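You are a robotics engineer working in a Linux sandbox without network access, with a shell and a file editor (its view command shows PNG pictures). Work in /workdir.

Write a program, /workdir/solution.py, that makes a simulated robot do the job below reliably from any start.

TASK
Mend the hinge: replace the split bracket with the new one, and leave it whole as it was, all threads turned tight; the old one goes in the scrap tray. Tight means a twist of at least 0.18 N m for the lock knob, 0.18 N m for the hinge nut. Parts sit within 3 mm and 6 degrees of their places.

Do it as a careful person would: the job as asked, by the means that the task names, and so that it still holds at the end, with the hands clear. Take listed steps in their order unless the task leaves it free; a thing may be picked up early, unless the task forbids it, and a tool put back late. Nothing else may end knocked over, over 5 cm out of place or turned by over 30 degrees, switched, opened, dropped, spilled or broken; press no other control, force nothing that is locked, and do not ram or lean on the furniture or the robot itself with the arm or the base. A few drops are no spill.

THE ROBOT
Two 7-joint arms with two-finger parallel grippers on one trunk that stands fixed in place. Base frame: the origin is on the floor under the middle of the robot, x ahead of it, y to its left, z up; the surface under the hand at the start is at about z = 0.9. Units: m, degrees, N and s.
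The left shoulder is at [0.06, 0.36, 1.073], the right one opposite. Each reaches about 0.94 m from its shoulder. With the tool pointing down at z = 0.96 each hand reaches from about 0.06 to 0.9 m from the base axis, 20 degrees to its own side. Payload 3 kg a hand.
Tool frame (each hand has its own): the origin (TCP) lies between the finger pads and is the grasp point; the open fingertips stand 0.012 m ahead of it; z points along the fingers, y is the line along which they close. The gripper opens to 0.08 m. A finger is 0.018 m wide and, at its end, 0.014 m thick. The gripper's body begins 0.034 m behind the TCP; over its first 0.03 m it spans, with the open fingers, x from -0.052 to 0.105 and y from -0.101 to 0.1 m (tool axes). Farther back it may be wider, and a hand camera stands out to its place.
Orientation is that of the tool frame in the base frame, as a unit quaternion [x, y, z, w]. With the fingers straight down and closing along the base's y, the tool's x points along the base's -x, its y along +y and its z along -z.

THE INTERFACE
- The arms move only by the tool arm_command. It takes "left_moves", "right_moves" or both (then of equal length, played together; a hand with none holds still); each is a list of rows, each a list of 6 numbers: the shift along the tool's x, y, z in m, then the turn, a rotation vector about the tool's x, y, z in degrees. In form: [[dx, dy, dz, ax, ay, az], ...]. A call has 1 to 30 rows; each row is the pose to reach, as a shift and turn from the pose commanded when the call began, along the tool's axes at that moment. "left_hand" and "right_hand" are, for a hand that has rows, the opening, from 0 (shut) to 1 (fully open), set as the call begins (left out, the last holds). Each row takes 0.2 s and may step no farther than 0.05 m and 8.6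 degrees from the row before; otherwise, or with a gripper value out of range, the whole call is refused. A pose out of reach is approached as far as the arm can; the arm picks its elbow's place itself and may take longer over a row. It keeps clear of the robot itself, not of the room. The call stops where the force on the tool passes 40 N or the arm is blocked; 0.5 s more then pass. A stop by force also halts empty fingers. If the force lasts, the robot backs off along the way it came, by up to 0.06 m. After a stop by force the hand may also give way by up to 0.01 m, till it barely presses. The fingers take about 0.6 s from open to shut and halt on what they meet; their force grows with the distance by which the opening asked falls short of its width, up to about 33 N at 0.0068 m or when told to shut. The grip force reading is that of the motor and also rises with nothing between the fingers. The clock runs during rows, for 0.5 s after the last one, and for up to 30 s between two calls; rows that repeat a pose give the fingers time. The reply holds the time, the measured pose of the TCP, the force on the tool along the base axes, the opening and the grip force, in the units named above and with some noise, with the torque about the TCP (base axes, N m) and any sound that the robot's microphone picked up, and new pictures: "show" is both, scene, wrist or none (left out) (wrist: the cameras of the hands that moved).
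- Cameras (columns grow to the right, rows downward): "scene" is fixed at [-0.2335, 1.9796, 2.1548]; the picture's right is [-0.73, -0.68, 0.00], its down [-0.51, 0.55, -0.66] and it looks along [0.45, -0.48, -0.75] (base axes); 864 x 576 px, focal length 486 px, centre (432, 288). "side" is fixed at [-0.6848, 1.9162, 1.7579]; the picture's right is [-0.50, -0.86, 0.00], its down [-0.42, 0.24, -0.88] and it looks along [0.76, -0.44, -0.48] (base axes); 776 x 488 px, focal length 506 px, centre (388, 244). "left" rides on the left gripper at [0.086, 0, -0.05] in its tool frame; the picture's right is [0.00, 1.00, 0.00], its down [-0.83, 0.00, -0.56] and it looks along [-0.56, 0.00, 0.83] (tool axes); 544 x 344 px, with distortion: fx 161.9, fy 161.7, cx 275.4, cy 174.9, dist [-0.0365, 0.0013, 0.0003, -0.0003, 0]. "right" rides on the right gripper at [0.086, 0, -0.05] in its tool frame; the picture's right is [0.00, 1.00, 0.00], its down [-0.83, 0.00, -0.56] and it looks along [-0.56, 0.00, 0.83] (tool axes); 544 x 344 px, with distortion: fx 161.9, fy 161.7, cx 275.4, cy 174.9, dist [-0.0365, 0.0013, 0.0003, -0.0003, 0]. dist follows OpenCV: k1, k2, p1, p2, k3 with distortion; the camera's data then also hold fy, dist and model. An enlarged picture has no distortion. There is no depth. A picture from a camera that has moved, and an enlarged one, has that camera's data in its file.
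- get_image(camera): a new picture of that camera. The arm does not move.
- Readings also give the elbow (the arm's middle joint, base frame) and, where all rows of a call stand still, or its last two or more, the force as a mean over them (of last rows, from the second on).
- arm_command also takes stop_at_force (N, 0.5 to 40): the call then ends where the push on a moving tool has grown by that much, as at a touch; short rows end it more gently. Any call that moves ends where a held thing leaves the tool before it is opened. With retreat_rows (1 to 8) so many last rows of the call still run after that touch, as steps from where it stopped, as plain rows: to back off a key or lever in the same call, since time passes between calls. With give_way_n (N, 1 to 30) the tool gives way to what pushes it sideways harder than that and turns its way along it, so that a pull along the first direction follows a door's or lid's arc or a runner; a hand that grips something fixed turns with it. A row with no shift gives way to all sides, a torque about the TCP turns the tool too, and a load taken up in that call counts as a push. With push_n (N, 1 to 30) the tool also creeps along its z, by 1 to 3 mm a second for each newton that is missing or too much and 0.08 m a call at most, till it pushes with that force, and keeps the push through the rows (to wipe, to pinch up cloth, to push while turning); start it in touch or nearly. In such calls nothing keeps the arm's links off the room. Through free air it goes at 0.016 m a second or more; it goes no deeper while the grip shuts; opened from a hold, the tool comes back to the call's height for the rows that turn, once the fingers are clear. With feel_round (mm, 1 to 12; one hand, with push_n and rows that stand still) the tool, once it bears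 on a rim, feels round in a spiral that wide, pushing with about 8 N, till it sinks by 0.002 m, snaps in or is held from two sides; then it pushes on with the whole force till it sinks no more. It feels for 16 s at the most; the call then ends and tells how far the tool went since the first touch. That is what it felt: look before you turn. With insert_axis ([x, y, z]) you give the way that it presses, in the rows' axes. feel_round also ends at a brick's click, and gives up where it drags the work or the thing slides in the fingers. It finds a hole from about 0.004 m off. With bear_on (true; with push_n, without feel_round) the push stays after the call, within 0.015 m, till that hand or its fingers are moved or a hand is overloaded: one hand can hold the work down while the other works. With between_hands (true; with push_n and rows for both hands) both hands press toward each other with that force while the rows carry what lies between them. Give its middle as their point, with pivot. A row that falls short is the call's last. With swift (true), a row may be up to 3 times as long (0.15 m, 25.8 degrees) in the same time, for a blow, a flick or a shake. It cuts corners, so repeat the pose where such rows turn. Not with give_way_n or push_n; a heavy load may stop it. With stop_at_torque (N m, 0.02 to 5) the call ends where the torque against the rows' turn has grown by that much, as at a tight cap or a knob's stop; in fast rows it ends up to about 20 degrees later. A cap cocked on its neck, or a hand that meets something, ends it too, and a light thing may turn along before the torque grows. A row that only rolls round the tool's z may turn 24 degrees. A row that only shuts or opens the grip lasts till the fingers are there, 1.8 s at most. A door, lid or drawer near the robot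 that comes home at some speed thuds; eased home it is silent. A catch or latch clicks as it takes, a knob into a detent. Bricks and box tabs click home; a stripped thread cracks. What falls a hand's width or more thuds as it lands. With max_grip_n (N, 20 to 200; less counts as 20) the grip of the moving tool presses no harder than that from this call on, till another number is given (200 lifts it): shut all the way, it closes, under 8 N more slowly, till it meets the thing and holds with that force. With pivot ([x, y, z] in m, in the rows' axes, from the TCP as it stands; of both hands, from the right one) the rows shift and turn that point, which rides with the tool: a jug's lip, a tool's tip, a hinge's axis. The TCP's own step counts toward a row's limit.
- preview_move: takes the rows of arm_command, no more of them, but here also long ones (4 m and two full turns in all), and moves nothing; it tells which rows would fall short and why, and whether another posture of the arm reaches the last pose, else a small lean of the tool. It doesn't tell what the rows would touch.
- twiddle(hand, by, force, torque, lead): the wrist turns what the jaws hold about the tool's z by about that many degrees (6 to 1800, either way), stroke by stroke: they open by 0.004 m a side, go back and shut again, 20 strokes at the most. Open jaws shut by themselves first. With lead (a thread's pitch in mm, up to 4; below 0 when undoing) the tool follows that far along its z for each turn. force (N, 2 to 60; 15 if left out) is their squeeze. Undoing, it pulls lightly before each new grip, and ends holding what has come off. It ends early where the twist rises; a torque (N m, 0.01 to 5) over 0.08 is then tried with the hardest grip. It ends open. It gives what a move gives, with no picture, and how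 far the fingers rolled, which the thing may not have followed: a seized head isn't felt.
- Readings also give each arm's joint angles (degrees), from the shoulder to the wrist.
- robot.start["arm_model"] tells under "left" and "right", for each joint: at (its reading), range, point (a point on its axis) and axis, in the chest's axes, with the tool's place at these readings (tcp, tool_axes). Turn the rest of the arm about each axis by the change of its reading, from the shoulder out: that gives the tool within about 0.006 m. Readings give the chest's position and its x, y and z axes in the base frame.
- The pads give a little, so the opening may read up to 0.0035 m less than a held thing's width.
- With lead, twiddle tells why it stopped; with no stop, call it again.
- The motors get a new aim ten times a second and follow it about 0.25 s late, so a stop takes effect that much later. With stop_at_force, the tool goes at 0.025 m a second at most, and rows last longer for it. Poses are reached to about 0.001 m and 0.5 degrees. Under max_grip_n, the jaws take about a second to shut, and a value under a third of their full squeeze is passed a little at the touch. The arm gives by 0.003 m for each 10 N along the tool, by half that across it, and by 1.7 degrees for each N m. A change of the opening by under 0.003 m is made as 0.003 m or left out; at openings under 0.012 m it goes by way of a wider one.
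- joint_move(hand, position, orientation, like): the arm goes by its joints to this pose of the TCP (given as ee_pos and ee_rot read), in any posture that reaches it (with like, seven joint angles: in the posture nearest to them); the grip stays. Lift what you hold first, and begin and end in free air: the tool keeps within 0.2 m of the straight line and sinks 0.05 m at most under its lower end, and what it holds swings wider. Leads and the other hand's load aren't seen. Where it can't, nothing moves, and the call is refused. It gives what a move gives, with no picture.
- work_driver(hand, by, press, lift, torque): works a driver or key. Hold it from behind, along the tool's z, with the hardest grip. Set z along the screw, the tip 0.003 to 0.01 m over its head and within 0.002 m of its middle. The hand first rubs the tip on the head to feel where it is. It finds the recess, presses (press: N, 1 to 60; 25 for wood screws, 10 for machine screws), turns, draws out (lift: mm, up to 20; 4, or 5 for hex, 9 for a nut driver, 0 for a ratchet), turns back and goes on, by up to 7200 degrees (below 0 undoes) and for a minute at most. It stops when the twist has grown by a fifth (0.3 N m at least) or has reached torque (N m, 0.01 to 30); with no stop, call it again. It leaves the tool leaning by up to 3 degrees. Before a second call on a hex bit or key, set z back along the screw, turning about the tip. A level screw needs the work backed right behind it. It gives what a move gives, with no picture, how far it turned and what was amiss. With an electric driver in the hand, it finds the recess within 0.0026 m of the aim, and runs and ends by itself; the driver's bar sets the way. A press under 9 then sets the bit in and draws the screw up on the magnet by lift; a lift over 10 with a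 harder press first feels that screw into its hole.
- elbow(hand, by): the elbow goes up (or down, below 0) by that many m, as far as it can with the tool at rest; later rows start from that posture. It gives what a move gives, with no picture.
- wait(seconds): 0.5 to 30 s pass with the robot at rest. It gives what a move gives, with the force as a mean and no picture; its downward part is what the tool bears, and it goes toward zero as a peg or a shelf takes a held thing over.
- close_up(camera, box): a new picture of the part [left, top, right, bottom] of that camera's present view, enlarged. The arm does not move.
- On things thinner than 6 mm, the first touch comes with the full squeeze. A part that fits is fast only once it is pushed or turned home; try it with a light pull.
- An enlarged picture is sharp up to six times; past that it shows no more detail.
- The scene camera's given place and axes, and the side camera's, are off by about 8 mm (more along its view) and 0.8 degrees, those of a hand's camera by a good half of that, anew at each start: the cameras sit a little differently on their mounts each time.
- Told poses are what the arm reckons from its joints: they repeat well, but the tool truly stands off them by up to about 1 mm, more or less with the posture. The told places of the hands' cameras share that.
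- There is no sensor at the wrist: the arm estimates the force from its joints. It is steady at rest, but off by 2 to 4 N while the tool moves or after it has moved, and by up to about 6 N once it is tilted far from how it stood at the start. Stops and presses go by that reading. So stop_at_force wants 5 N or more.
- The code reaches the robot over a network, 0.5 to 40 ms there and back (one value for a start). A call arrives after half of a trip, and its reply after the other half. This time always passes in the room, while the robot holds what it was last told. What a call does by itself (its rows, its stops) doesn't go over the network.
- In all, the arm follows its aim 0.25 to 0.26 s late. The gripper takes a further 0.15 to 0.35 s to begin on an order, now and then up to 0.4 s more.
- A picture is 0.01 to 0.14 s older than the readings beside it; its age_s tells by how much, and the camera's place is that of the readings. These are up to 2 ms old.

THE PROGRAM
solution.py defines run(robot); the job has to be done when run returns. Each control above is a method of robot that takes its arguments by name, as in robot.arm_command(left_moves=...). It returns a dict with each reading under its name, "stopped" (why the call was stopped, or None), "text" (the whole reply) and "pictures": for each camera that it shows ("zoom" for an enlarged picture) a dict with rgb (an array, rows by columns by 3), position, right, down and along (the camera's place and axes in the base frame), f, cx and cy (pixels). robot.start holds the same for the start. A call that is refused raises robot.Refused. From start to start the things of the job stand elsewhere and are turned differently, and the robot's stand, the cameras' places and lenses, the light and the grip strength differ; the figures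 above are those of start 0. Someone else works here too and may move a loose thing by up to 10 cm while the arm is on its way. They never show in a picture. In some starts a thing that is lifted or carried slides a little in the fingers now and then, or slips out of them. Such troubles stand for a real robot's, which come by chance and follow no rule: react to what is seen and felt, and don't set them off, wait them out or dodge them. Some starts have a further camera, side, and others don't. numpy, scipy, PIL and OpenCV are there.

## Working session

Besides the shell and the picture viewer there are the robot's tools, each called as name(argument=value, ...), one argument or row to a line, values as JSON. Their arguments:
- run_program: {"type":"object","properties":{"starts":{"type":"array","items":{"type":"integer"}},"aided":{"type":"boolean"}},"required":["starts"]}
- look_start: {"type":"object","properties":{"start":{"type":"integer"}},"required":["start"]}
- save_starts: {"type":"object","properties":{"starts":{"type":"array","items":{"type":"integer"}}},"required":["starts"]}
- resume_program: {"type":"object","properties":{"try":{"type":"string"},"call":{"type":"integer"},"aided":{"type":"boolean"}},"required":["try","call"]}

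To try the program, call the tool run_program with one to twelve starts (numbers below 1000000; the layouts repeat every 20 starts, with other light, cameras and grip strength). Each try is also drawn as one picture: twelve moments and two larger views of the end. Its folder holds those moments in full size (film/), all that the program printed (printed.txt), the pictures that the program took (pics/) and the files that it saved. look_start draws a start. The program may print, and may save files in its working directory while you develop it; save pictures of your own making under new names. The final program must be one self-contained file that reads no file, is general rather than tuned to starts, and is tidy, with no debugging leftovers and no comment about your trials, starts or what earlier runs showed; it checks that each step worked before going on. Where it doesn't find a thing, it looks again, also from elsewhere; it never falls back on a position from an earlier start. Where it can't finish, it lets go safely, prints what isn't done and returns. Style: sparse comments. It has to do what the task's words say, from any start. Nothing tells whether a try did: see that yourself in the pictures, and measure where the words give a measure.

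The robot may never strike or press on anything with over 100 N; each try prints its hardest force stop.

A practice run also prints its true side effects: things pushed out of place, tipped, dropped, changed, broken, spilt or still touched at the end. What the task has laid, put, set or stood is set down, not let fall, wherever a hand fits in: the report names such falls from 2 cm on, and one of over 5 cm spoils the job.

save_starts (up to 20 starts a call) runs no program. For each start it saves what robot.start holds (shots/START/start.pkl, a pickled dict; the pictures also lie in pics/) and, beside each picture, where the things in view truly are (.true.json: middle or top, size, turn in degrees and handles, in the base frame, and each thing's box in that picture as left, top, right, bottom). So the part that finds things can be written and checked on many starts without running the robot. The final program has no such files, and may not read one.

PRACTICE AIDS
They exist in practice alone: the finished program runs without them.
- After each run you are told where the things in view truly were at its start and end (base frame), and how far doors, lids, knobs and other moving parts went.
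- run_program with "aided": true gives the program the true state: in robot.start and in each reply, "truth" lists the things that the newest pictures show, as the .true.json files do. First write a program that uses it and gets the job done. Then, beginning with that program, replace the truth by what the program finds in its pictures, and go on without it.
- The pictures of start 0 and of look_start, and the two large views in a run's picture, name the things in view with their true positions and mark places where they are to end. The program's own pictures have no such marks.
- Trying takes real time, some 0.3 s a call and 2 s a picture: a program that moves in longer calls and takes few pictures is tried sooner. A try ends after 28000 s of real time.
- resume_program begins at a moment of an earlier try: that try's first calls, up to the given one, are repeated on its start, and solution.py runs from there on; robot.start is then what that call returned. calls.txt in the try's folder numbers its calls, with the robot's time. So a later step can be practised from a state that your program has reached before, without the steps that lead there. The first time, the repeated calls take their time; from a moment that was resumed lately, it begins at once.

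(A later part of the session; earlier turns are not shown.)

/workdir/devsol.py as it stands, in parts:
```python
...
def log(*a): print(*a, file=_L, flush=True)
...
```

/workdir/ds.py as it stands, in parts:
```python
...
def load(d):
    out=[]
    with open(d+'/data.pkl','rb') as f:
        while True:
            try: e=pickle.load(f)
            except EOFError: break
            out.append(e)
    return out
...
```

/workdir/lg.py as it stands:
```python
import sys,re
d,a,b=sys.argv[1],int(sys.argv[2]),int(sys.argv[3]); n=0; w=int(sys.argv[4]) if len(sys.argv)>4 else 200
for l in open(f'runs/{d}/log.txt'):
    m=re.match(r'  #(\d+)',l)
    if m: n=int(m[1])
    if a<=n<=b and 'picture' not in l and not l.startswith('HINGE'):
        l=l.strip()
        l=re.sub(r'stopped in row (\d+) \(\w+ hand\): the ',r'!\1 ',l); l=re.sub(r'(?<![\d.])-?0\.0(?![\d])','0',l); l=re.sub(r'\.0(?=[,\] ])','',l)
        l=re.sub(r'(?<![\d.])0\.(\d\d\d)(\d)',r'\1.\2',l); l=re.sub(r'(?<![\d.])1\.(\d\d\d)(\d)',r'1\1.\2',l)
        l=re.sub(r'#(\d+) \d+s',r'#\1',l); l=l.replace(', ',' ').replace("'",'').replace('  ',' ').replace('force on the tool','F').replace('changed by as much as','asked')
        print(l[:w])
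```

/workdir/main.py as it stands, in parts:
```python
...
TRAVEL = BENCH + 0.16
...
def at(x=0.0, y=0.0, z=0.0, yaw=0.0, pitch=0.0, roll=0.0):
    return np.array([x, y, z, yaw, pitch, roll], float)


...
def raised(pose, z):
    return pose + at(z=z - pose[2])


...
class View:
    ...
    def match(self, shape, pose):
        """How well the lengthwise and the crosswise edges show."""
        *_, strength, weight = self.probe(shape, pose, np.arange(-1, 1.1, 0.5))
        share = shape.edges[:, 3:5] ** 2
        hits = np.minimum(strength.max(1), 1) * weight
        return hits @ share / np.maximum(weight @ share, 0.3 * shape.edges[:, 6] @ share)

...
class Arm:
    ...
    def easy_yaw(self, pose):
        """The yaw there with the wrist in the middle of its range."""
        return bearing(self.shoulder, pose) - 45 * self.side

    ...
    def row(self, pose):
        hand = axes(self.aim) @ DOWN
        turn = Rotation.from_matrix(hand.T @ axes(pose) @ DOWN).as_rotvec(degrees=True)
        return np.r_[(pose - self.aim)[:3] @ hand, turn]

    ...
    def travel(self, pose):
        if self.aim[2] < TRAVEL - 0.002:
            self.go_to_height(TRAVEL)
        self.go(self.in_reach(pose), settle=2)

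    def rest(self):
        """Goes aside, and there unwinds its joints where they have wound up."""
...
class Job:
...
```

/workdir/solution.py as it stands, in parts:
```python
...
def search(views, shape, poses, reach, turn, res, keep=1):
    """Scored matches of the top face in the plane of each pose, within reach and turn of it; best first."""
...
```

```bash
cd /workdir; python3 lg.py 018_start213 64 124 150
```

```text
#64 l 2r [-0.4 -0.7 0.4 0.1 0.1 0.2] -> [655.0 076.0 1018.5 | 164.7 0.2 -0.3] w36.6 F [2 0 0] M0.13 J17,8,-4
SIGHT outer hinge nut 0.89 [654.5 075.7 978.0 | 165 0 0] was [655.0 075.5 978.0 | 165 0 0] mid [654.5 075.7 0.986 ] TRUE [0.655 0.076 0.986] yaw -90 t
#66 l 1r [-0.5 -0.1 0 0 0 0] -> [655.1 076.1 1018.6 | 164.7 0.2 -0.3] w36.6 F [2 0 0] M0.11 J17,8,-4
#67 l 1r [0 0 23 0 0 0] {force: 8} -> [654.1 076.3 995.4 | 164.7 0.2 -0.3] w36.6 F [2 1 -1] M0.06 J17,8,-4
#68 l 12r [0 0 -0.7 0 0 -252] {hand: 0} -> [655.4 076.5 996.3 | 56.9 -0.3 0] w24.6 F [3 1 -1] M0.06 J47,-24,11
#69 l 12r [0 0 0 0 0 252] {hand: 0.46} -> [654.1 076.9 996.2 | 164.5 0.3 -0.2] w36.6 F [2 1 -1] M0.00 J17,9,-4
#70 l 12r [0 0 -0.7 0 0 -252] {hand: 0} -> [654.7 075.6 996.8 | 57.2 -0.5 0] w25.2 F [3 -2 0] M0.01 J46,-23,10
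#71 l 12r [0 0 0 0 0 252] {hand: 0.46} -> [654.8 075.8 997.3 | 164.3 0.3 -0.3] w37.2 F [1 1 -1] M0.09 J16,10,-5
#72 l 12r [0 0 -0.7 0 0 -252] {hand: 0} -> [654.8 075.5 998.1 | 57 -0.3 0] w24.9 F [1 1 -1] M0.03 J47,-25,11
#73 l 12r [0 0 0 0 0 252] {hand: 0.46} -> [654.4 075.9 997.7 | 164.3 0.3 -0.3] w36.9 F [3 -1 -1] M0.00 J15,12,-5
#74 l 12r [0 0 -0.7 0 0 -252] {hand: 0} -> [655.1 076.0 998.5 | 56.8 -0.4 0] w24.9 F [2 0 -1] M0.04 J46,-23,10
#75 l 12r [0 0 0 0 0 252] {hand: 0.46} -> [654.7 076.2 997.4 | 164.7 0.2 -0.1] w36.9 F [2 1 0] M0.10 J16,10,-5
#76 l 12r [0 0 -0.7 0 0 -252] {hand: 0} -> [655.0 076.2 998.2 | 56.9 -0.2 0.1] w25.2 F [0 1 0] M-0.01 J47,-25,11
#77 l 12r [0 0 0 0 0 252] {hand: 0.46} -> [654.2 075.9 998.3 | 164.4 0.3 -0.3] w37.2 F [3 0 -3] M0.06 J15,11,-5
#78 l 12r [0 0 -0.7 0 0 -252] {hand: 0} -> [655.4 076.4 999.1 | 56.9 -0.3 0] w24.6 F [2 -1 -1] M-0.06 J46,-24,11
#79 l 12r [0 0 0 0 0 252] {hand: 0.46} -> [654.7 076.4 999.2 | 164.5 0.3 0] w36.6 F [-1 1 0] M0.03 J16,10,-4
#80 l 12r [0 0 -0.7 0 0 -252] {hand: 0} -> [655.0 076.2 999.9 | 56.9 -0.1 0.2] w25.2 F [2 -1 -2] M-0.04 J47,-25,11
#81 l 12r [0 0 0 0 0 252] {hand: 0.46} -> [654.5 076.0 1000.1 | 164.5 0.3 -0.3] w37.2 F [1 -1 -2] M-0.05 J15,12,-5
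#82 l 12r [0 0 -0.7 0 0 -252] {hand: 0} -> [655.2 076.0 1000.9 | 56.7 -0.2 0.1] w24.6 F [0 2 -3] M-0.02 J46,-23,10
#83 l 1r [0 0 -1.8 0 0 0] -> [655.2 076.0 1000.9 | 56.6 -0.2 0] w24.6 F [1 2 -6] M0.02 J45,-23,10
FREE False
#84 l 12r [0 0 1.8 0 0 252] {hand: 0.46} -> [654.5 075.3 1001.2 | 164.1 0.2 0] w36.6 F [1 -1 -2] M0.07 J16,10,-4
#85 l 12r [0 0 -0.7 0 0 -252] {hand: 0} -> [655.0 076.0 1000.6 | 56.8 -0.4 -0.1] w24.9 F [2 2 -3] M0.04 J47,-24,11
#86 l 1r [0 0 -0.8 0 0 0] -> [654.5 076.2 1001.7 | 56.6 -0.4 -0.1] w24.9 F [1 1 -3] M0.01 J47,-24,11
FREE False
#87 l 12r [0 0 0.8 0 0 252] {hand: 0.46} -> [654.0 075.8 1000.9 | 164.4 0.2 -0.1] w36.9 F [0 0 -4] M0.04 J14,12,-5
#88 l 12r [0 0 -0.7 0 0 -252] {hand: 0} -> [654.7 076.0 1001.7 | 57 -0.3 0] w25.2 F [1 0 -1] M-0.02 J45,-23,10
#89 l 1r [0 0 -1.2 0 0 0] -> [654.7 075.9 1002.5 | 56.9 -0.3 0] w25.2 F [1 1 -2] M-0.06 J45,-23,10
FREE False
#90 l 12r [0 0 1.2 0 0 252] {hand: 0.46} -> [655.0 076.3 1001.9 | 164.5 0.4 -0.2] w37.2 F [2 0 -1] M-0.03 J15,11,-5
#91 l 12r [0 0 0 0 0 -252] {hand: 0} -> [655.1 076.1 1002.1 | 56.8 -0.3 -0.2] w24.6 F [0 -2 -1] M0.03 J46,-24,11
#92 l 1r [0 0 -1.6 0 0 0] -> [655.0 076.1 1002.7 | 56.7 -0.3 -0.2] w24.6 F [0 -1 -2] M0.03 J46,-24,10
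FREE False
#93 l 12r [0 0 1.6 0 0 252] {hand: 0.46} -> [654.3 075.5 1002.3 | 164.1 0.4 -0.2] w36.6 F [1 0 -2] M0.00 J16,10,-4
#94 l 12r [0 0 0 0 0 -252] {hand: 0} -> [654.7 075.8 1002.1 | 56.8 -0.2 0] w24.9 F [3 0 -1] M0.09 J47,-25,11
#95 l 1r [0 0 -1.6 0 0 0] -> [655.0 076.0 1003.3 | 56.8 -0.2 0] w24.9 F [4 0 -2] M0.06 J47,-25,11
FREE False
#96 l 12r [0 0 1.6 0 0 252] {hand: 0.46} -> [654.3 076.4 1001.6 | 164.1 0.3 -0.3] w36.9 F [1 0 -1] M-0.02 J15,11,-5
#97 l 12r [0 0 0 0 0 -252] {hand: 0} -> [655.0 076.2 1002.1 | 56.8 -0.5 -0.1] w24.9 F [2 0 -1] M0.07 J46,-24,11
#98 l 1r [0 0 -1.6 0 0 0] -> [655.1 076.2 1002.8 | 56.7 -0.5 -0.1] w24.9 F [2 0 -1] M0.08 J46,-24,11
FREE False
#99 l 12r [0 0 1.6 0 0 252] {hand: 0.46} -> [654.9 076.6 1002.0 | 164.4 0.3 -0.4] w36.9 F [2 -1 0] M0.02 J17,9,-5
#100 l 12r [0 0 0 0 0 -252] {hand: 0} -> [654.7 076.2 1002.1 | 57 -0.5 -0.3] w24.6 F [2 0 -2] M-0.11 J45,-23,10
#101 l 1r [0 0 -1.6 0 0 0] -> [654.8 076.1 1003.0 | 56.8 -0.5 -0.3] w24.6 F [1 0 -2] M-0.15 J45,-23,10
FREE False
#102 l 12r [0 0 1.6 0 0 252] {hand: 0.46} -> [654.7 076.2 1001.9 | 164.4 0.4 -0.3] w36.6 F [1 0 -1] M0.08 J15,11,-5
#103 l 12r [0 0 0 0 0 -252] {hand: 0} -> [654.9 076.4 1001.9 | 56.8 -0.3 0] w25.2 F [1 0 -3] M0.03 J46,-23,10
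#104 l 1r [0 0 -1.4 0 0 0] -> [654.8 076.0 1002.9 | 56.6 -0.2 0] w25.2 F [1 0 -4] M0.04 J46,-23,10
FREE False
#105 l 12r [0 0 1.4 0 0 252] {hand: 0.46} -> [654.3 075.5 1001.5 | 164.5 0.3 -0.4] w37.2 F [2 -1 -2] M0.09 J16,10,-5
#106 l 12r [0 0 0 0 0 -252] {hand: 0} -> [654.8 075.9 1001.6 | 56.7 -0.3 0] w24.6 F [1 1 -2] M0.08 J47,-25,11
#107 l 1r [0 0 -1.1 0 0 0] -> [654.9 075.9 1002.8 | 56.7 -0.3 0] w24.6 F [1 1 -2] M0.10 J47,-25,11
FREE False
#108 l 12r [0 0 1.1 0 0 252] {hand: 0.46} -> [654.8 076.4 1001.6 | 164.5 0.1 -0.2] w36.6 F [3 1 -3] M0.13 J15,11,-5
MISHAP the outer hinge nut doesnt come off
#109 l 2r [0 0 -57 0 0 0] -> [654.3 075.6 1058.3 | 164.8 0.2 -0.3] w36.6 F [1 0 -1] M0.00 J15,12,-4
#110 l 6r [0 0 -6.4 0 0 -24.4] -> [653.9 075.9 1065.7 | -170.9 0.1 -0.2] w36.6 F [1 1 -3] M0.05 J17,9,-3
#112 l 8r [0 0 0 0 0 -100] {swift: 1} -> [654.3 075.4 1065.1 | -70.8 0 0.3] w36.6 F [1 0 -3] M-0.03 J29,-3,1
#114 l 8r [0 0 0 0 0 -100] {swift: 1} -> [654.3 076.0 1065.2 | 29.1 -0.3 0.1] w36.6 F [3 2 -2] M0.03 J37,-14,5
ANY 0.91 [654.6 075.6 983.4 | 75 0 0] flat 0.91
EXAMINE outer hinge nut ok [654.6 075.6 983.4 | 75 0 0] guess [654.5 075.7 978.0 | 165 0 0] mid [654.6 075.6 991.4] TRUE [0.655 0.076 0.992] yaw -21 t
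#116 l 9r [0 -0.1 0 0 0 150] {swift: 1} -> [654.4 076.2 1065.4 | -121 0.2 0.1] w36.6 F [2 1 -3] M0.03 J23,2,-1
#117 l 5r [0 0 0 0 0 50] {swift: 1} -> [654.2 076.0 1065.2 | -170.9 0.5 0] w36.6 F [1 0 0] M0.03 J17,9,-3
#119 l 8r [0 0 0 0 0 -100] {swift: 1} -> [654.3 075.7 1065.0 | -71 0.2 0.5] w36.6 F [1 3 -2] M0.01 J29,-4,1
#121 l 8r [0 0 0 0 0 -100] {swift: 1} -> [654.3 075.9 1065.2 | 29.2 -0.5 0] w36.6 F [1 0 -1] M-0.02 J37,-14,4
ANY 0.95 [654.6 075.7 983.6 | 75 0 0] flat 0.95
EXAMINE outer hinge nut ok [654.6 075.7 983.6 | 75 0 0] guess [654.6 075.6 983.4 | 75 0 0] mid [654.6 075.7 991.6] TRUE [0.655 0.076 0.992] yaw -21 ti
#123 l 9r [0 0 4.4 0 0 155.4] {swift: 1} -> [654.8 075.6 1061.2 | -126.3 0.5 0.3] w36.6 F [0 -1 -1] M0.03 J22,3,-1
#124 l 6r [0 0 2 0 0 69.1] {swift: 1} -> [654.7 075.6 1059.2 | 164.8 0.4 -0.4] w36.6 F [1 0 -2] M0.04 J14,12,-5
TAKE outer hinge nut left [0 90 0] [654.6 075.7 983.6 | 75 0 0]
```

```bash
cd /workdir; python3 lg.py 018_start217 186 232 140 | grep -v -E "^(HOLD|SIGHT)"| awk 'NR<12||NR>30'; echo; python3 lg.py 018_start207 324 336 140; grep -n -E "^(TILTS|PITCHES|TRAVEL|STROKE|THREAD|REST_JOINTS|MATCH|ROLLING)" main.py; python3 - <<'E'
import pickle,glob
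s=pickle.load(open(sorted(glob.glob('/workdir/shots/*/start.pkl'))[0],'rb'))
for j in s['arm_model']['left']['joints'] if 'joints' in s['arm_model']['left'] else s['arm_model']['left'].items(): print(j)
E
```

```text
#186 l 5r [0.1 0 58 0 0 0] {hand: 0.64} -> [605.3 059.0 1001.1 | -89.8 0 -0.2] w49.8 F [-2 0 0] M0.05 J152,-114,-34
#187 l 2r [-0.1 -0.1 -0.9 -0.2 0 0.2] -> [605.3 058.9 1002.1 | -89.8 0 -0.2] w49.8 F [-3 0 0] M-0.03 J152,-114,-33
#189 l 1r [-0.7 -0.3 0 0 0 0.1] -> [605.3 058.8 1002.0 | -89.8 0 -0.2] w49.8 F [-2 1 0] M-0.03 J152,-114,-33
#190 l 1r [0 0 20 0 0 0] {force: 8} -> [604.4 058.5 981.9 | -89.8 0.1 -0.2] w49.8 F [-1 0 2] M0.19 J153,-116,-35
#191 l 1r [0 0 0 0 0 0] {hand: 0} -> [604.4 058.4 982.1 | -90.1 0 -0.2] w39.5 F [-1 0 2] M0.17 J153,-116,-35
#192 l 3r [0 0 -24 0 0 0] {force: 15} -> [604.6 058.4 1006.0 | -90.1 0 -0.2] w39.5 F [-1 -1 -1] M-0.13 J152,-113,-34
#194 l 8r [-0.3 -147.2 0 0 0 -0.1] -> [457.4 058.3 1006.8 | -90.1 0.1 -0.2] w39.5 F [-2 1 0] M-0.12 J118,-78,-24
#195 l 5r [0 0 59 0 0 0] -> [457.2 058.6 947.1 | -90.1 0 -0.2] w39.5 F [-2 -2 -1] M0.02 J134,-97,-23
#197 l 1r [0 0.1 0.1 0 0 -0.1] -> [457.2 058.7 947.1 | -90.1 0 -0.2] w39.5 F [-2 -2 -1] M0.02 J134,-97,-23
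#198 l 2r [0 0 39 0 0 0] {force: 7} -> [457.4 058.1 912.0 | -90.1 0.1 -0.2] w39.5 F [-1 1 -1] M0.06 J144,-108,-30 !2 F passed i
PRESS gap 000.2 load [457.3 010.5 899.1 | 89.8 -0.1 0.2] goal [457.8 010.7 899.0 | 90 0 0]
PRESS gap 000.7 load [629.1 302.6 899.7 | -0.1 0 0.2] goal [630.1 302.4 899.0 | 0 0 0]
#221 l 1r [0 0 0 0 0 0] {hand: 0.46} -> [647.0 303.5 917.0 | 180 0 -0.2] w37 F [-1 -1 3] M0.01 J117,-97,-68
#222 l 3r [0 0 -34.8 0 0 0] -> [647.0 303.1 951.4 | 180 0 -0.2] w37 F [0 1 0] M0.11 J116,-94,-65
STEP take off the handle arm / move cpu 23
#224 l 3r [0 0 -108.2 0 0 0] -> [646.9 303.0 1060.2 | 180 0.1 -0.2] w37 F [-2 0 0] M0.07 J114,-84,-57
#225 l 11r [-43.1 359.6 0 0 0 -90] {swift: 1} -> [607.6 -042.3 1058.5 | -92.9 0.2 0] w37 F [0 -1 1] M0.16 J163,-92,-61
MISHAP out of reach
#226 l 6r [0.4 0 -141.5 0 0 0] -> [608.5 -041.3 1064.3 | -93 0.2 0] w37 F [-1 1 -1] M0.02 J163,-92,-61
MISHAP out of reach
#227 JOINT left [-27.1 -39.8 -0.8 136.3 -0.3 83.4 -14.5] None
#228 l 17r [-102.7 -638 142.8 -0.1 0.3 103.1] {swift: 1} -> [603.2 -078.2 1056.7 | -89.9 0.4 -0.2] w37 F [-1 0 2] M0.09 J15,31,-16
TAKE handle arm left [-0.09 180 0] [605.3 010.8 952.0 | 90 0 0]
#230 l 6r [0.4 -0.1 63 0 0 0] {hand: 0.42} -> [603.4 -078.3 993.9 | -89.9 0.4 -0.2] w34 F [-1 1 1] M0.04 J15,30,-18
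#231 l 2r [-0.6 1.8 -3.1 -0.2 -0.4 0] -> [605.2 -078.6 997.2 | -89.8 -0.1 -0.2] w34 F [-2 0 1] M-0.04 J15,30,-18
#232 l 2r [-0.3 0 0.2 -0.2 0.1 0.1] -> [604.9 -078.7 997.2 | -90.3 0 0.3] w34 F [-1 1 0] M0.08 J15,30,-18

#324 l 1r [0 0 0 0 0 0] {hand: 0} -> [505.5 -058.3 967.4 | -89.8 0 0] w21.7 F [0 -2 0] M0.30 J160,-105,-48
#325 l 4r [0 0 -40.9 0 0 0] {force: 15} -> [505.2 -058.1 1007.9 | -89.8 0 0] w21.7 F [0 -1 0] M0.09 J158,-101,-45
HOLD handle arm True 0.79 [-068.9 000.0 -014.3 | 179.9 0 0] was [-068.0 -000.0 -014.0 | -180 0 0] mid [ 505.1 -062.9 1003.6] TRUE [0.505 -0.
#327 l 9r [-61 -148.2 -0.5 0 0 -0.1] -> [357.2 -120.1 1008.6 | -89.8 0 0] w21.7 F [1 0 -1] M0.16 J163,-95,-41
#328 l 5r [0 0 59 0 0 0] -> [357.4 -119.6 974.9 | -89.8 -0.2 0] w21.7 F [0 -1 -1] M0.21 J163,-92,-59
MISHAP out of reach
#329 l 5r [-0.2 0 -85.1 0 0 0] -> [358.0 -118.4 1060.4 | -89.7 -0.2 -0.1] w21.7 F [1 0 -1] M0.13 J161,-83,-52
#330 l 9r [-0.4 0 -140 0 0 0] -> [357.6 -118.6 1199.8 | -89.8 -0.2 -0.1] w21.7 F [-1 -1 -2] M0.08 J163,-75,-44
#331 l 30r [599.6 4.1 -1.7 -0.1 0.1 -96.4] -> [357.9 480.6 1200.0 | 6.8 -0.3 0] w21.7 F [-1 0 -2] M0.17 J71,-39,-48
#332 l 4r [-4.7 39.7 0 0 0 -6.4] -> [357.7 520.5 1200.4 | 13 0 0] w21.7 F [-1 -1 0] M0.02 J65,-41,-49
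#333 JOINT left [-26.9 -39.8 -0.8 136.3 -0.5 83.6 -14.4] None
#334 l 30r [130 -548.4 169.1 -0.1 -0.1 90.9] -> [356.7 -043.8 1030.4 | -77.9 0.2 0.3] w21.7 F [0 1 -1] M0.23 J11,41,5
#335 l 4r [-73.4 -16.2 22.5 0 0 12.1] -> [355.7 -119.1 1008.2 | -90.2 -0.1 0.1] w21.7 F [0 -1 -1] M0.18 J15,44,-7
#336 l 5r [0 0 59 0 0 0] -> [356.5 -118.7 949.4 | -90.2 -0.1 0.1] w21.7 F [1 0 -1] M0.21 J15,44,-15
18:TRAVEL = BENCH + 0.16
22:THREAD = 0.006
23:STROKE = 252
25:MATCH = 0.5
26:TILTS = 0, -12, -20, 15, 30, 45
27:PITCHES = -25, 54
28:ROLLING = 0.11
29:REST_JOINTS = [-28, -40, 0, 136, 0, 84, -15]
('at', [13.15, -17.9, 8.9, 117.77, 2.78, 79.94, 21.17])
('range', [[-164.0, 164.0], [-99.0, 99.0], [-164.0, 164.0], [6.0, 174.0], [-164.0, 164.0], [-33.0, 179.0], [-209.0, 119.0]])
('point', [[0.06, 0.36, 0.0], [0.06, 0.36, 0.0], [-0.0346, 0.3821, 0.3007], [0.0381, 0.352, 0.3258], [0.4027, 0.2068, 0.3398], [0.4027, 0.2068, 0.3398], [0.4848, 0.175, 0.2328]])
('axis', [[0.0, 0.0, -1.0], [0.2275, 0.9738, 0.0], [0.2993, -0.0699, -0.9516], [0.3681, 0.9286, 0.0475], [-0.9184, 0.3551, 0.1747], [0.3606, 0.9327, -0.0003], [0.0001, 0.0002, 1.0]])
('slides', [False, False, False, False, False, False, False])
('tcp', [0.4847, 0.175, 0.1328])
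('tool_axes', [[-1.0, -0.0005, 0.0001], [-0.0005, 1.0, -0.0002], [-0.0001, -0.0002, -1.0]])
```

```bash
cd /workdir; cat > pf.py <<'E'
import re,glob,sys,numpy as np
rows=[]
for f in sorted(glob.glob('runs/01[58]_*/log.txt')+glob.glob(sys.argv[1] if len(sys.argv)>1 else 'x')):
    L=[l for l in open(f)]; step=''; calls=[]
    for i,l in enumerate(L):
        if l.startswith('STEP'): step=l.split()[1]
        m=re.match(r'  #(\d+) \d+s (\w) \d+r \[(.*?)\].*-> \[(\S+) (\S+) (\S+) .*F \[(.*?)\]',l)
        if m: calls.append((int(m[1]),float(m[3].split(',')[2]),float(m[6]),float(m[7].split(',')[2])))
        if l.startswith('FREE'):
            a,b=calls[-2:]; rows.append((step,l.split()[1],f[5:17],b[0],-b[1],1000*(b[2]-a[2]),b[3]-a[3]))
for st in ('take','fit'):
    R=np.array([r[4:] for r in rows if r[0]==st]); print(st,len(R))
    print(np.histogram(R[:,1],np.arange(-0.6,3.7,0.3))[0], 'rise bins from -0.6 by 0.3')
    for lo,hi in((-1,.4),(.4,.8),(.8,1.3),(1.3,1.8),(1.8,5)):
        k=(R[:,1]>=lo)&(R[:,1]<hi)
        if k.any(): print('  ',lo,hi,k.sum(),'cmd %.1f+-%.1f dF %.1f+-%.1f'%(R[k,0].mean(),R[k,0].std(),R[k,2].mean(),R[k,2].std()))
E
python3 pf.py
```

```text
take 195
[  0   1 112   1   3   3   5   5  20  17  12   7   6   3] rise bins from -0.6 by 0.3
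   -1 0.4 113 cmd 2.7+-0.5 dF -5.0+-1.6
   0.4 0.8 3 cmd 1.5+-0.2 dF -0.7+-0.5
   0.8 1.3 7 cmd 1.5+-0.5 dF -0.9+-0.8
   1.3 1.8 7 cmd 2.2+-0.3 dF -0.6+-0.7
   1.8 5 65 cmd 2.6+-0.4 dF -0.7+-0.7
fit 68
[ 0  0 67  0  0  0  0  0  0  0  1  0  0  0] rise bins from -0.6 by 0.3
   -1 0.4 67 cmd 3.5+-0.2 dF -8.3+-1.5
   1.8 5 1 cmd 4.8+-0.0 dF -6.0+-0.0
```

```bash
cd /workdir; cat > probe_inner.py <<'E'

def run(robot):
    import re
    f = open('log.txt', 'w')
    job = Job(robot)
    for a in job.arms: a.rest()
    first = True
    for arm in job.arms[::-1]:
        for brg in ((0, -45, 30) if arm.side > 0 else (0, 45)):
            for r in (0.30, 0.27, 0.25, 0.23, 0.21, 0.19):
                out = []
                for off, pitch in ((0, 0), (100, 0), (-100, 0), (45 * arm.side, -20), (45 * arm.side, 20)):
                    p = at(*(arm.shoulder + r * np.array([np.cos(np.radians(brg)), np.sin(np.radians(brg))])), TRAVEL)
                    p[3], p[4] = arm.easy_yaw(p) + off, pitch
                    try:
                        if arm.wound or arm.swivel > 100: arm.rest()
                        arm.travel(p)
                    except Mishap as m:
                        out.append('travel'); continue
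                    rows = [arm.row(raised(arm.aim, TRAVEL - 0.005 * i)).tolist() for i in range(1, 31)]
                    o = robot.preview_move(**{arm.name + '_moves': rows})
                    print(arm.name, brg, r, off, pitch, arm.swivel, o['text'], file=f, flush=True)
                    out.append(o['text'][:0] + str(re.findall(r'[Rr]ows? (\d+)', o['text'])[:1]))
                print(arm.name[0], brg, r, *out)
        arm.rest()
E
cat main.py probe_inner.py > solution.py
```

```text
(no output)
```

run_program(
  starts=[16],
  aided=true,
)

```text
start 16: the program ran to its end; ended at 485 s after 374 calls; force stops 0; side effects: none; picture: runs/019_start16/film.png
truly, at the start (base frame, m): bracket middle [0.342, 0.447, 0.914], turned -77.0 degrees; spacer block middle [0.455, 0.147, 0.959], turned -90.0 degrees; handle arm middle [0.455, -0.014, 0.963], turned -90.0 degrees; hinge cheek middle [0.455, 0.114, 0.974], turned -90.0 degrees; lock knob middle [0.455, 0.058, 0.99], turned -90.0 degrees; hinge nut middle [0.455, 0.118, 0.986], turned -90.0 degrees; hinge nut middle [0.455, 0.176, 0.986], turned -90.0 degrees; split bracket middle [0.455, 0.137, 0.934], turned -90.0 degrees; hinge scrap top [0.39, -0.29, 0.904], turned -90.0 degrees; black filler strip middle [0.65, -0.096, 0.907], turned 9.0 degrees; black filler strip middle [0.65, -0.074, 0.907], turned 6.0 degrees; black filler strip middle [0.65, -0.052, 0.907], turned 3.0 degrees; pale plywood board middle [0.65, -0.063, 0.903], turned -90.0 degrees; black filler strip middle [0.65, -0.03, 0.907], turned 0.0 degrees; sanding block middle [0.62, -0.2, 0.915], turned -10.0 degrees; cracked cart bracket middle [0.63, 0.351, 0.919], turned -82.0 degrees
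truly, at the end (base frame, m): bracket middle [0.342, 0.447, 0.914], turned -77.0 degrees; spacer block middle [0.455, 0.147, 0.959], turned -90.0 degrees; handle arm middle [0.455, -0.014, 0.963], turned -90.0 degrees; hinge cheek middle [0.455, 0.114, 0.974], turned -90.0 degrees; lock knob middle [0.455, 0.058, 0.99], turned -90.0 degrees; hinge nut middle [0.455, 0.118, 0.986], turned -90.0 degrees; hinge nut middle [0.455, 0.176, 0.986], turned -90.0 degrees; split bracket middle [0.455, 0.137, 0.934], turned -90.0 degrees; hinge scrap top [0.39, -0.29, 0.904], turned -90.0 degrees; scrap tray middle [0.39, -0.29, 0.915], turned -90.0 degrees; centre punch middle [0.598, 0.6, 0.906], turned -10.0 degrees; burred long bolt middle [0.63, 0.54, 0.906], turned 5.0 degrees; vice jaw middle [0.323, 0.875, 0.977], slid to 0.0 (shut 0.0, open 0.08); cracked cart bracket middle [0.63, 0.351, 0.919], turned -82.0 degrees
truly, parts that move: welder switch turns from -25 (shut) to 25 (open) degrees: -25 at the start, -25 to -25 on the way, -25 at the end; vice jaw slides from 0 (shut) to 80 (open) mm: 0 at the start, 0 to 0 on the way, 0 at the end; vice screw bar turns from 0 (shut) to 200 (open) degrees: 0 at the start, 0 to 0 on the way, 0 at the end
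l 0 0.3 [] [] [] ['14'] []
l 0 0.27 [] [] [] ['5'] []
l 0 0.25 [] [] [] travel []
l 0 0.23 ['20'] ['20'] ['20'] travel []
l 0 0.21 ['13'] ['13'] ['14'] travel []
l 0 0.19 ['6'] ['9'] ['9'] travel []
l -45 0.3 [] [] [] ['14'] []
l -45 0.27 [] [] [] ['4'] []
l -45 0.25 [] [] [] travel []
l -45 0.23 ['20'] ['20'] ['20'] travel []
l -45 0.21 ['14'] ['14'] ['14'] travel []
l -45 0.19 ['5'] ['7'] ['8'] travel []
l 30 0.3 [] [] [] ['14'] []
l 30 0.27 [] [] [] ['5'] []
l 30 0.25 [] [] [] travel []
l 30 0.23 ['20'] ['20'] ['20'] travel []
l 30 0.21 ['13'] ['13'] ['13'] travel []
l 30 0.19 ['6'] ['9'] ['9'] travel []
r 0 0.3 [] [] [] ['10'] []
r 0 0.27 [] [] [] ['4'] []
r 0 0.25 [] [] [] ['2'] []
r 0 0.23 ['22'] ['22'] ['22'] travel []
r 0 0.21 ['13'] ['13'] ['13'] travel []
r 0 0.19 ['6'] ['9'] ['8'] travel []
r 45 0.3 [] [] [] ['14'] []
r 45 0.27 [] [] [] ['5'] []
r 45 0.25 [] [] [] ['2'] []
r 45 0.23 ['22'] ['22'] ['22'] travel []
r 45 0.21 ['14'] ['14'] ['14'] travel []
r 45 0.19 ['6'] ['9'] ['9'] travel []
```

```bash
cd /workdir; cp final_v1.py solution.py; for f in runs/01[0-8]_*/log.txt; do awk -v f=$f '/^STEP/{s=$2" "$3" "$4" "$5} /passed i/{print s, "|", $4, $7, $11, $12}' $f; done | sed 's/ \/ / /' | awk '{$1=$1};1' | sort | uniq -c | sort -rn | head -30; python3 - <<'E'
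import re,glob,numpy as np
v=[]
for f in glob.glob('/workdir/runs/018_*/log.txt'):
    last=0
    for l in open(f):
        m=re.search(r'J(-?\d+),(-?\d+),(-?\d+)',l)
        if m: last=max(abs(int(x)) for x in m.groups())
        if l.startswith('STEP'): v.append(last)
print(np.histogram(v,np.arange(0,181,15))[0])
E
cat ed.py
```

```text
      3 take off the friction | row hand): the tool
      2 take off the lock | 2r 39.0, {'force': 7}
      1 take off the hinge | 2r 39.0, {'force': 7}
      1 take off the hinge | 1r 35.0, {'force': 8}
      1 take off the hinge | 1r 32.9, {'force': 8}
      1 take off the friction | 7r 0.0, {'push_n': 11}
      1 take off the friction | 2r 39.0, {'force': 7}
      1 gather the parts that | 1r 31.0, {'force': 7}
      1 fit the new bracket | 4r 75.0, {'force': 15.0}
[35 52 73 32 32 20  4  4  4  3  4  0]
A,B,C='src/a_vision.py','src/b_arm.py','src/c_job.py'
def sub(f,a,b):
    s=open(f).read(); assert s.count(a)==1,(f,a[:60],s.count(a)); open(f,'w').write(s.replace(a,b))
def between(f,a,b,new):
    s=open(f).read(); i=s.index(a); j=s.index(b,i); open(f,'w').write(s[:i]+new+s[j:])
```

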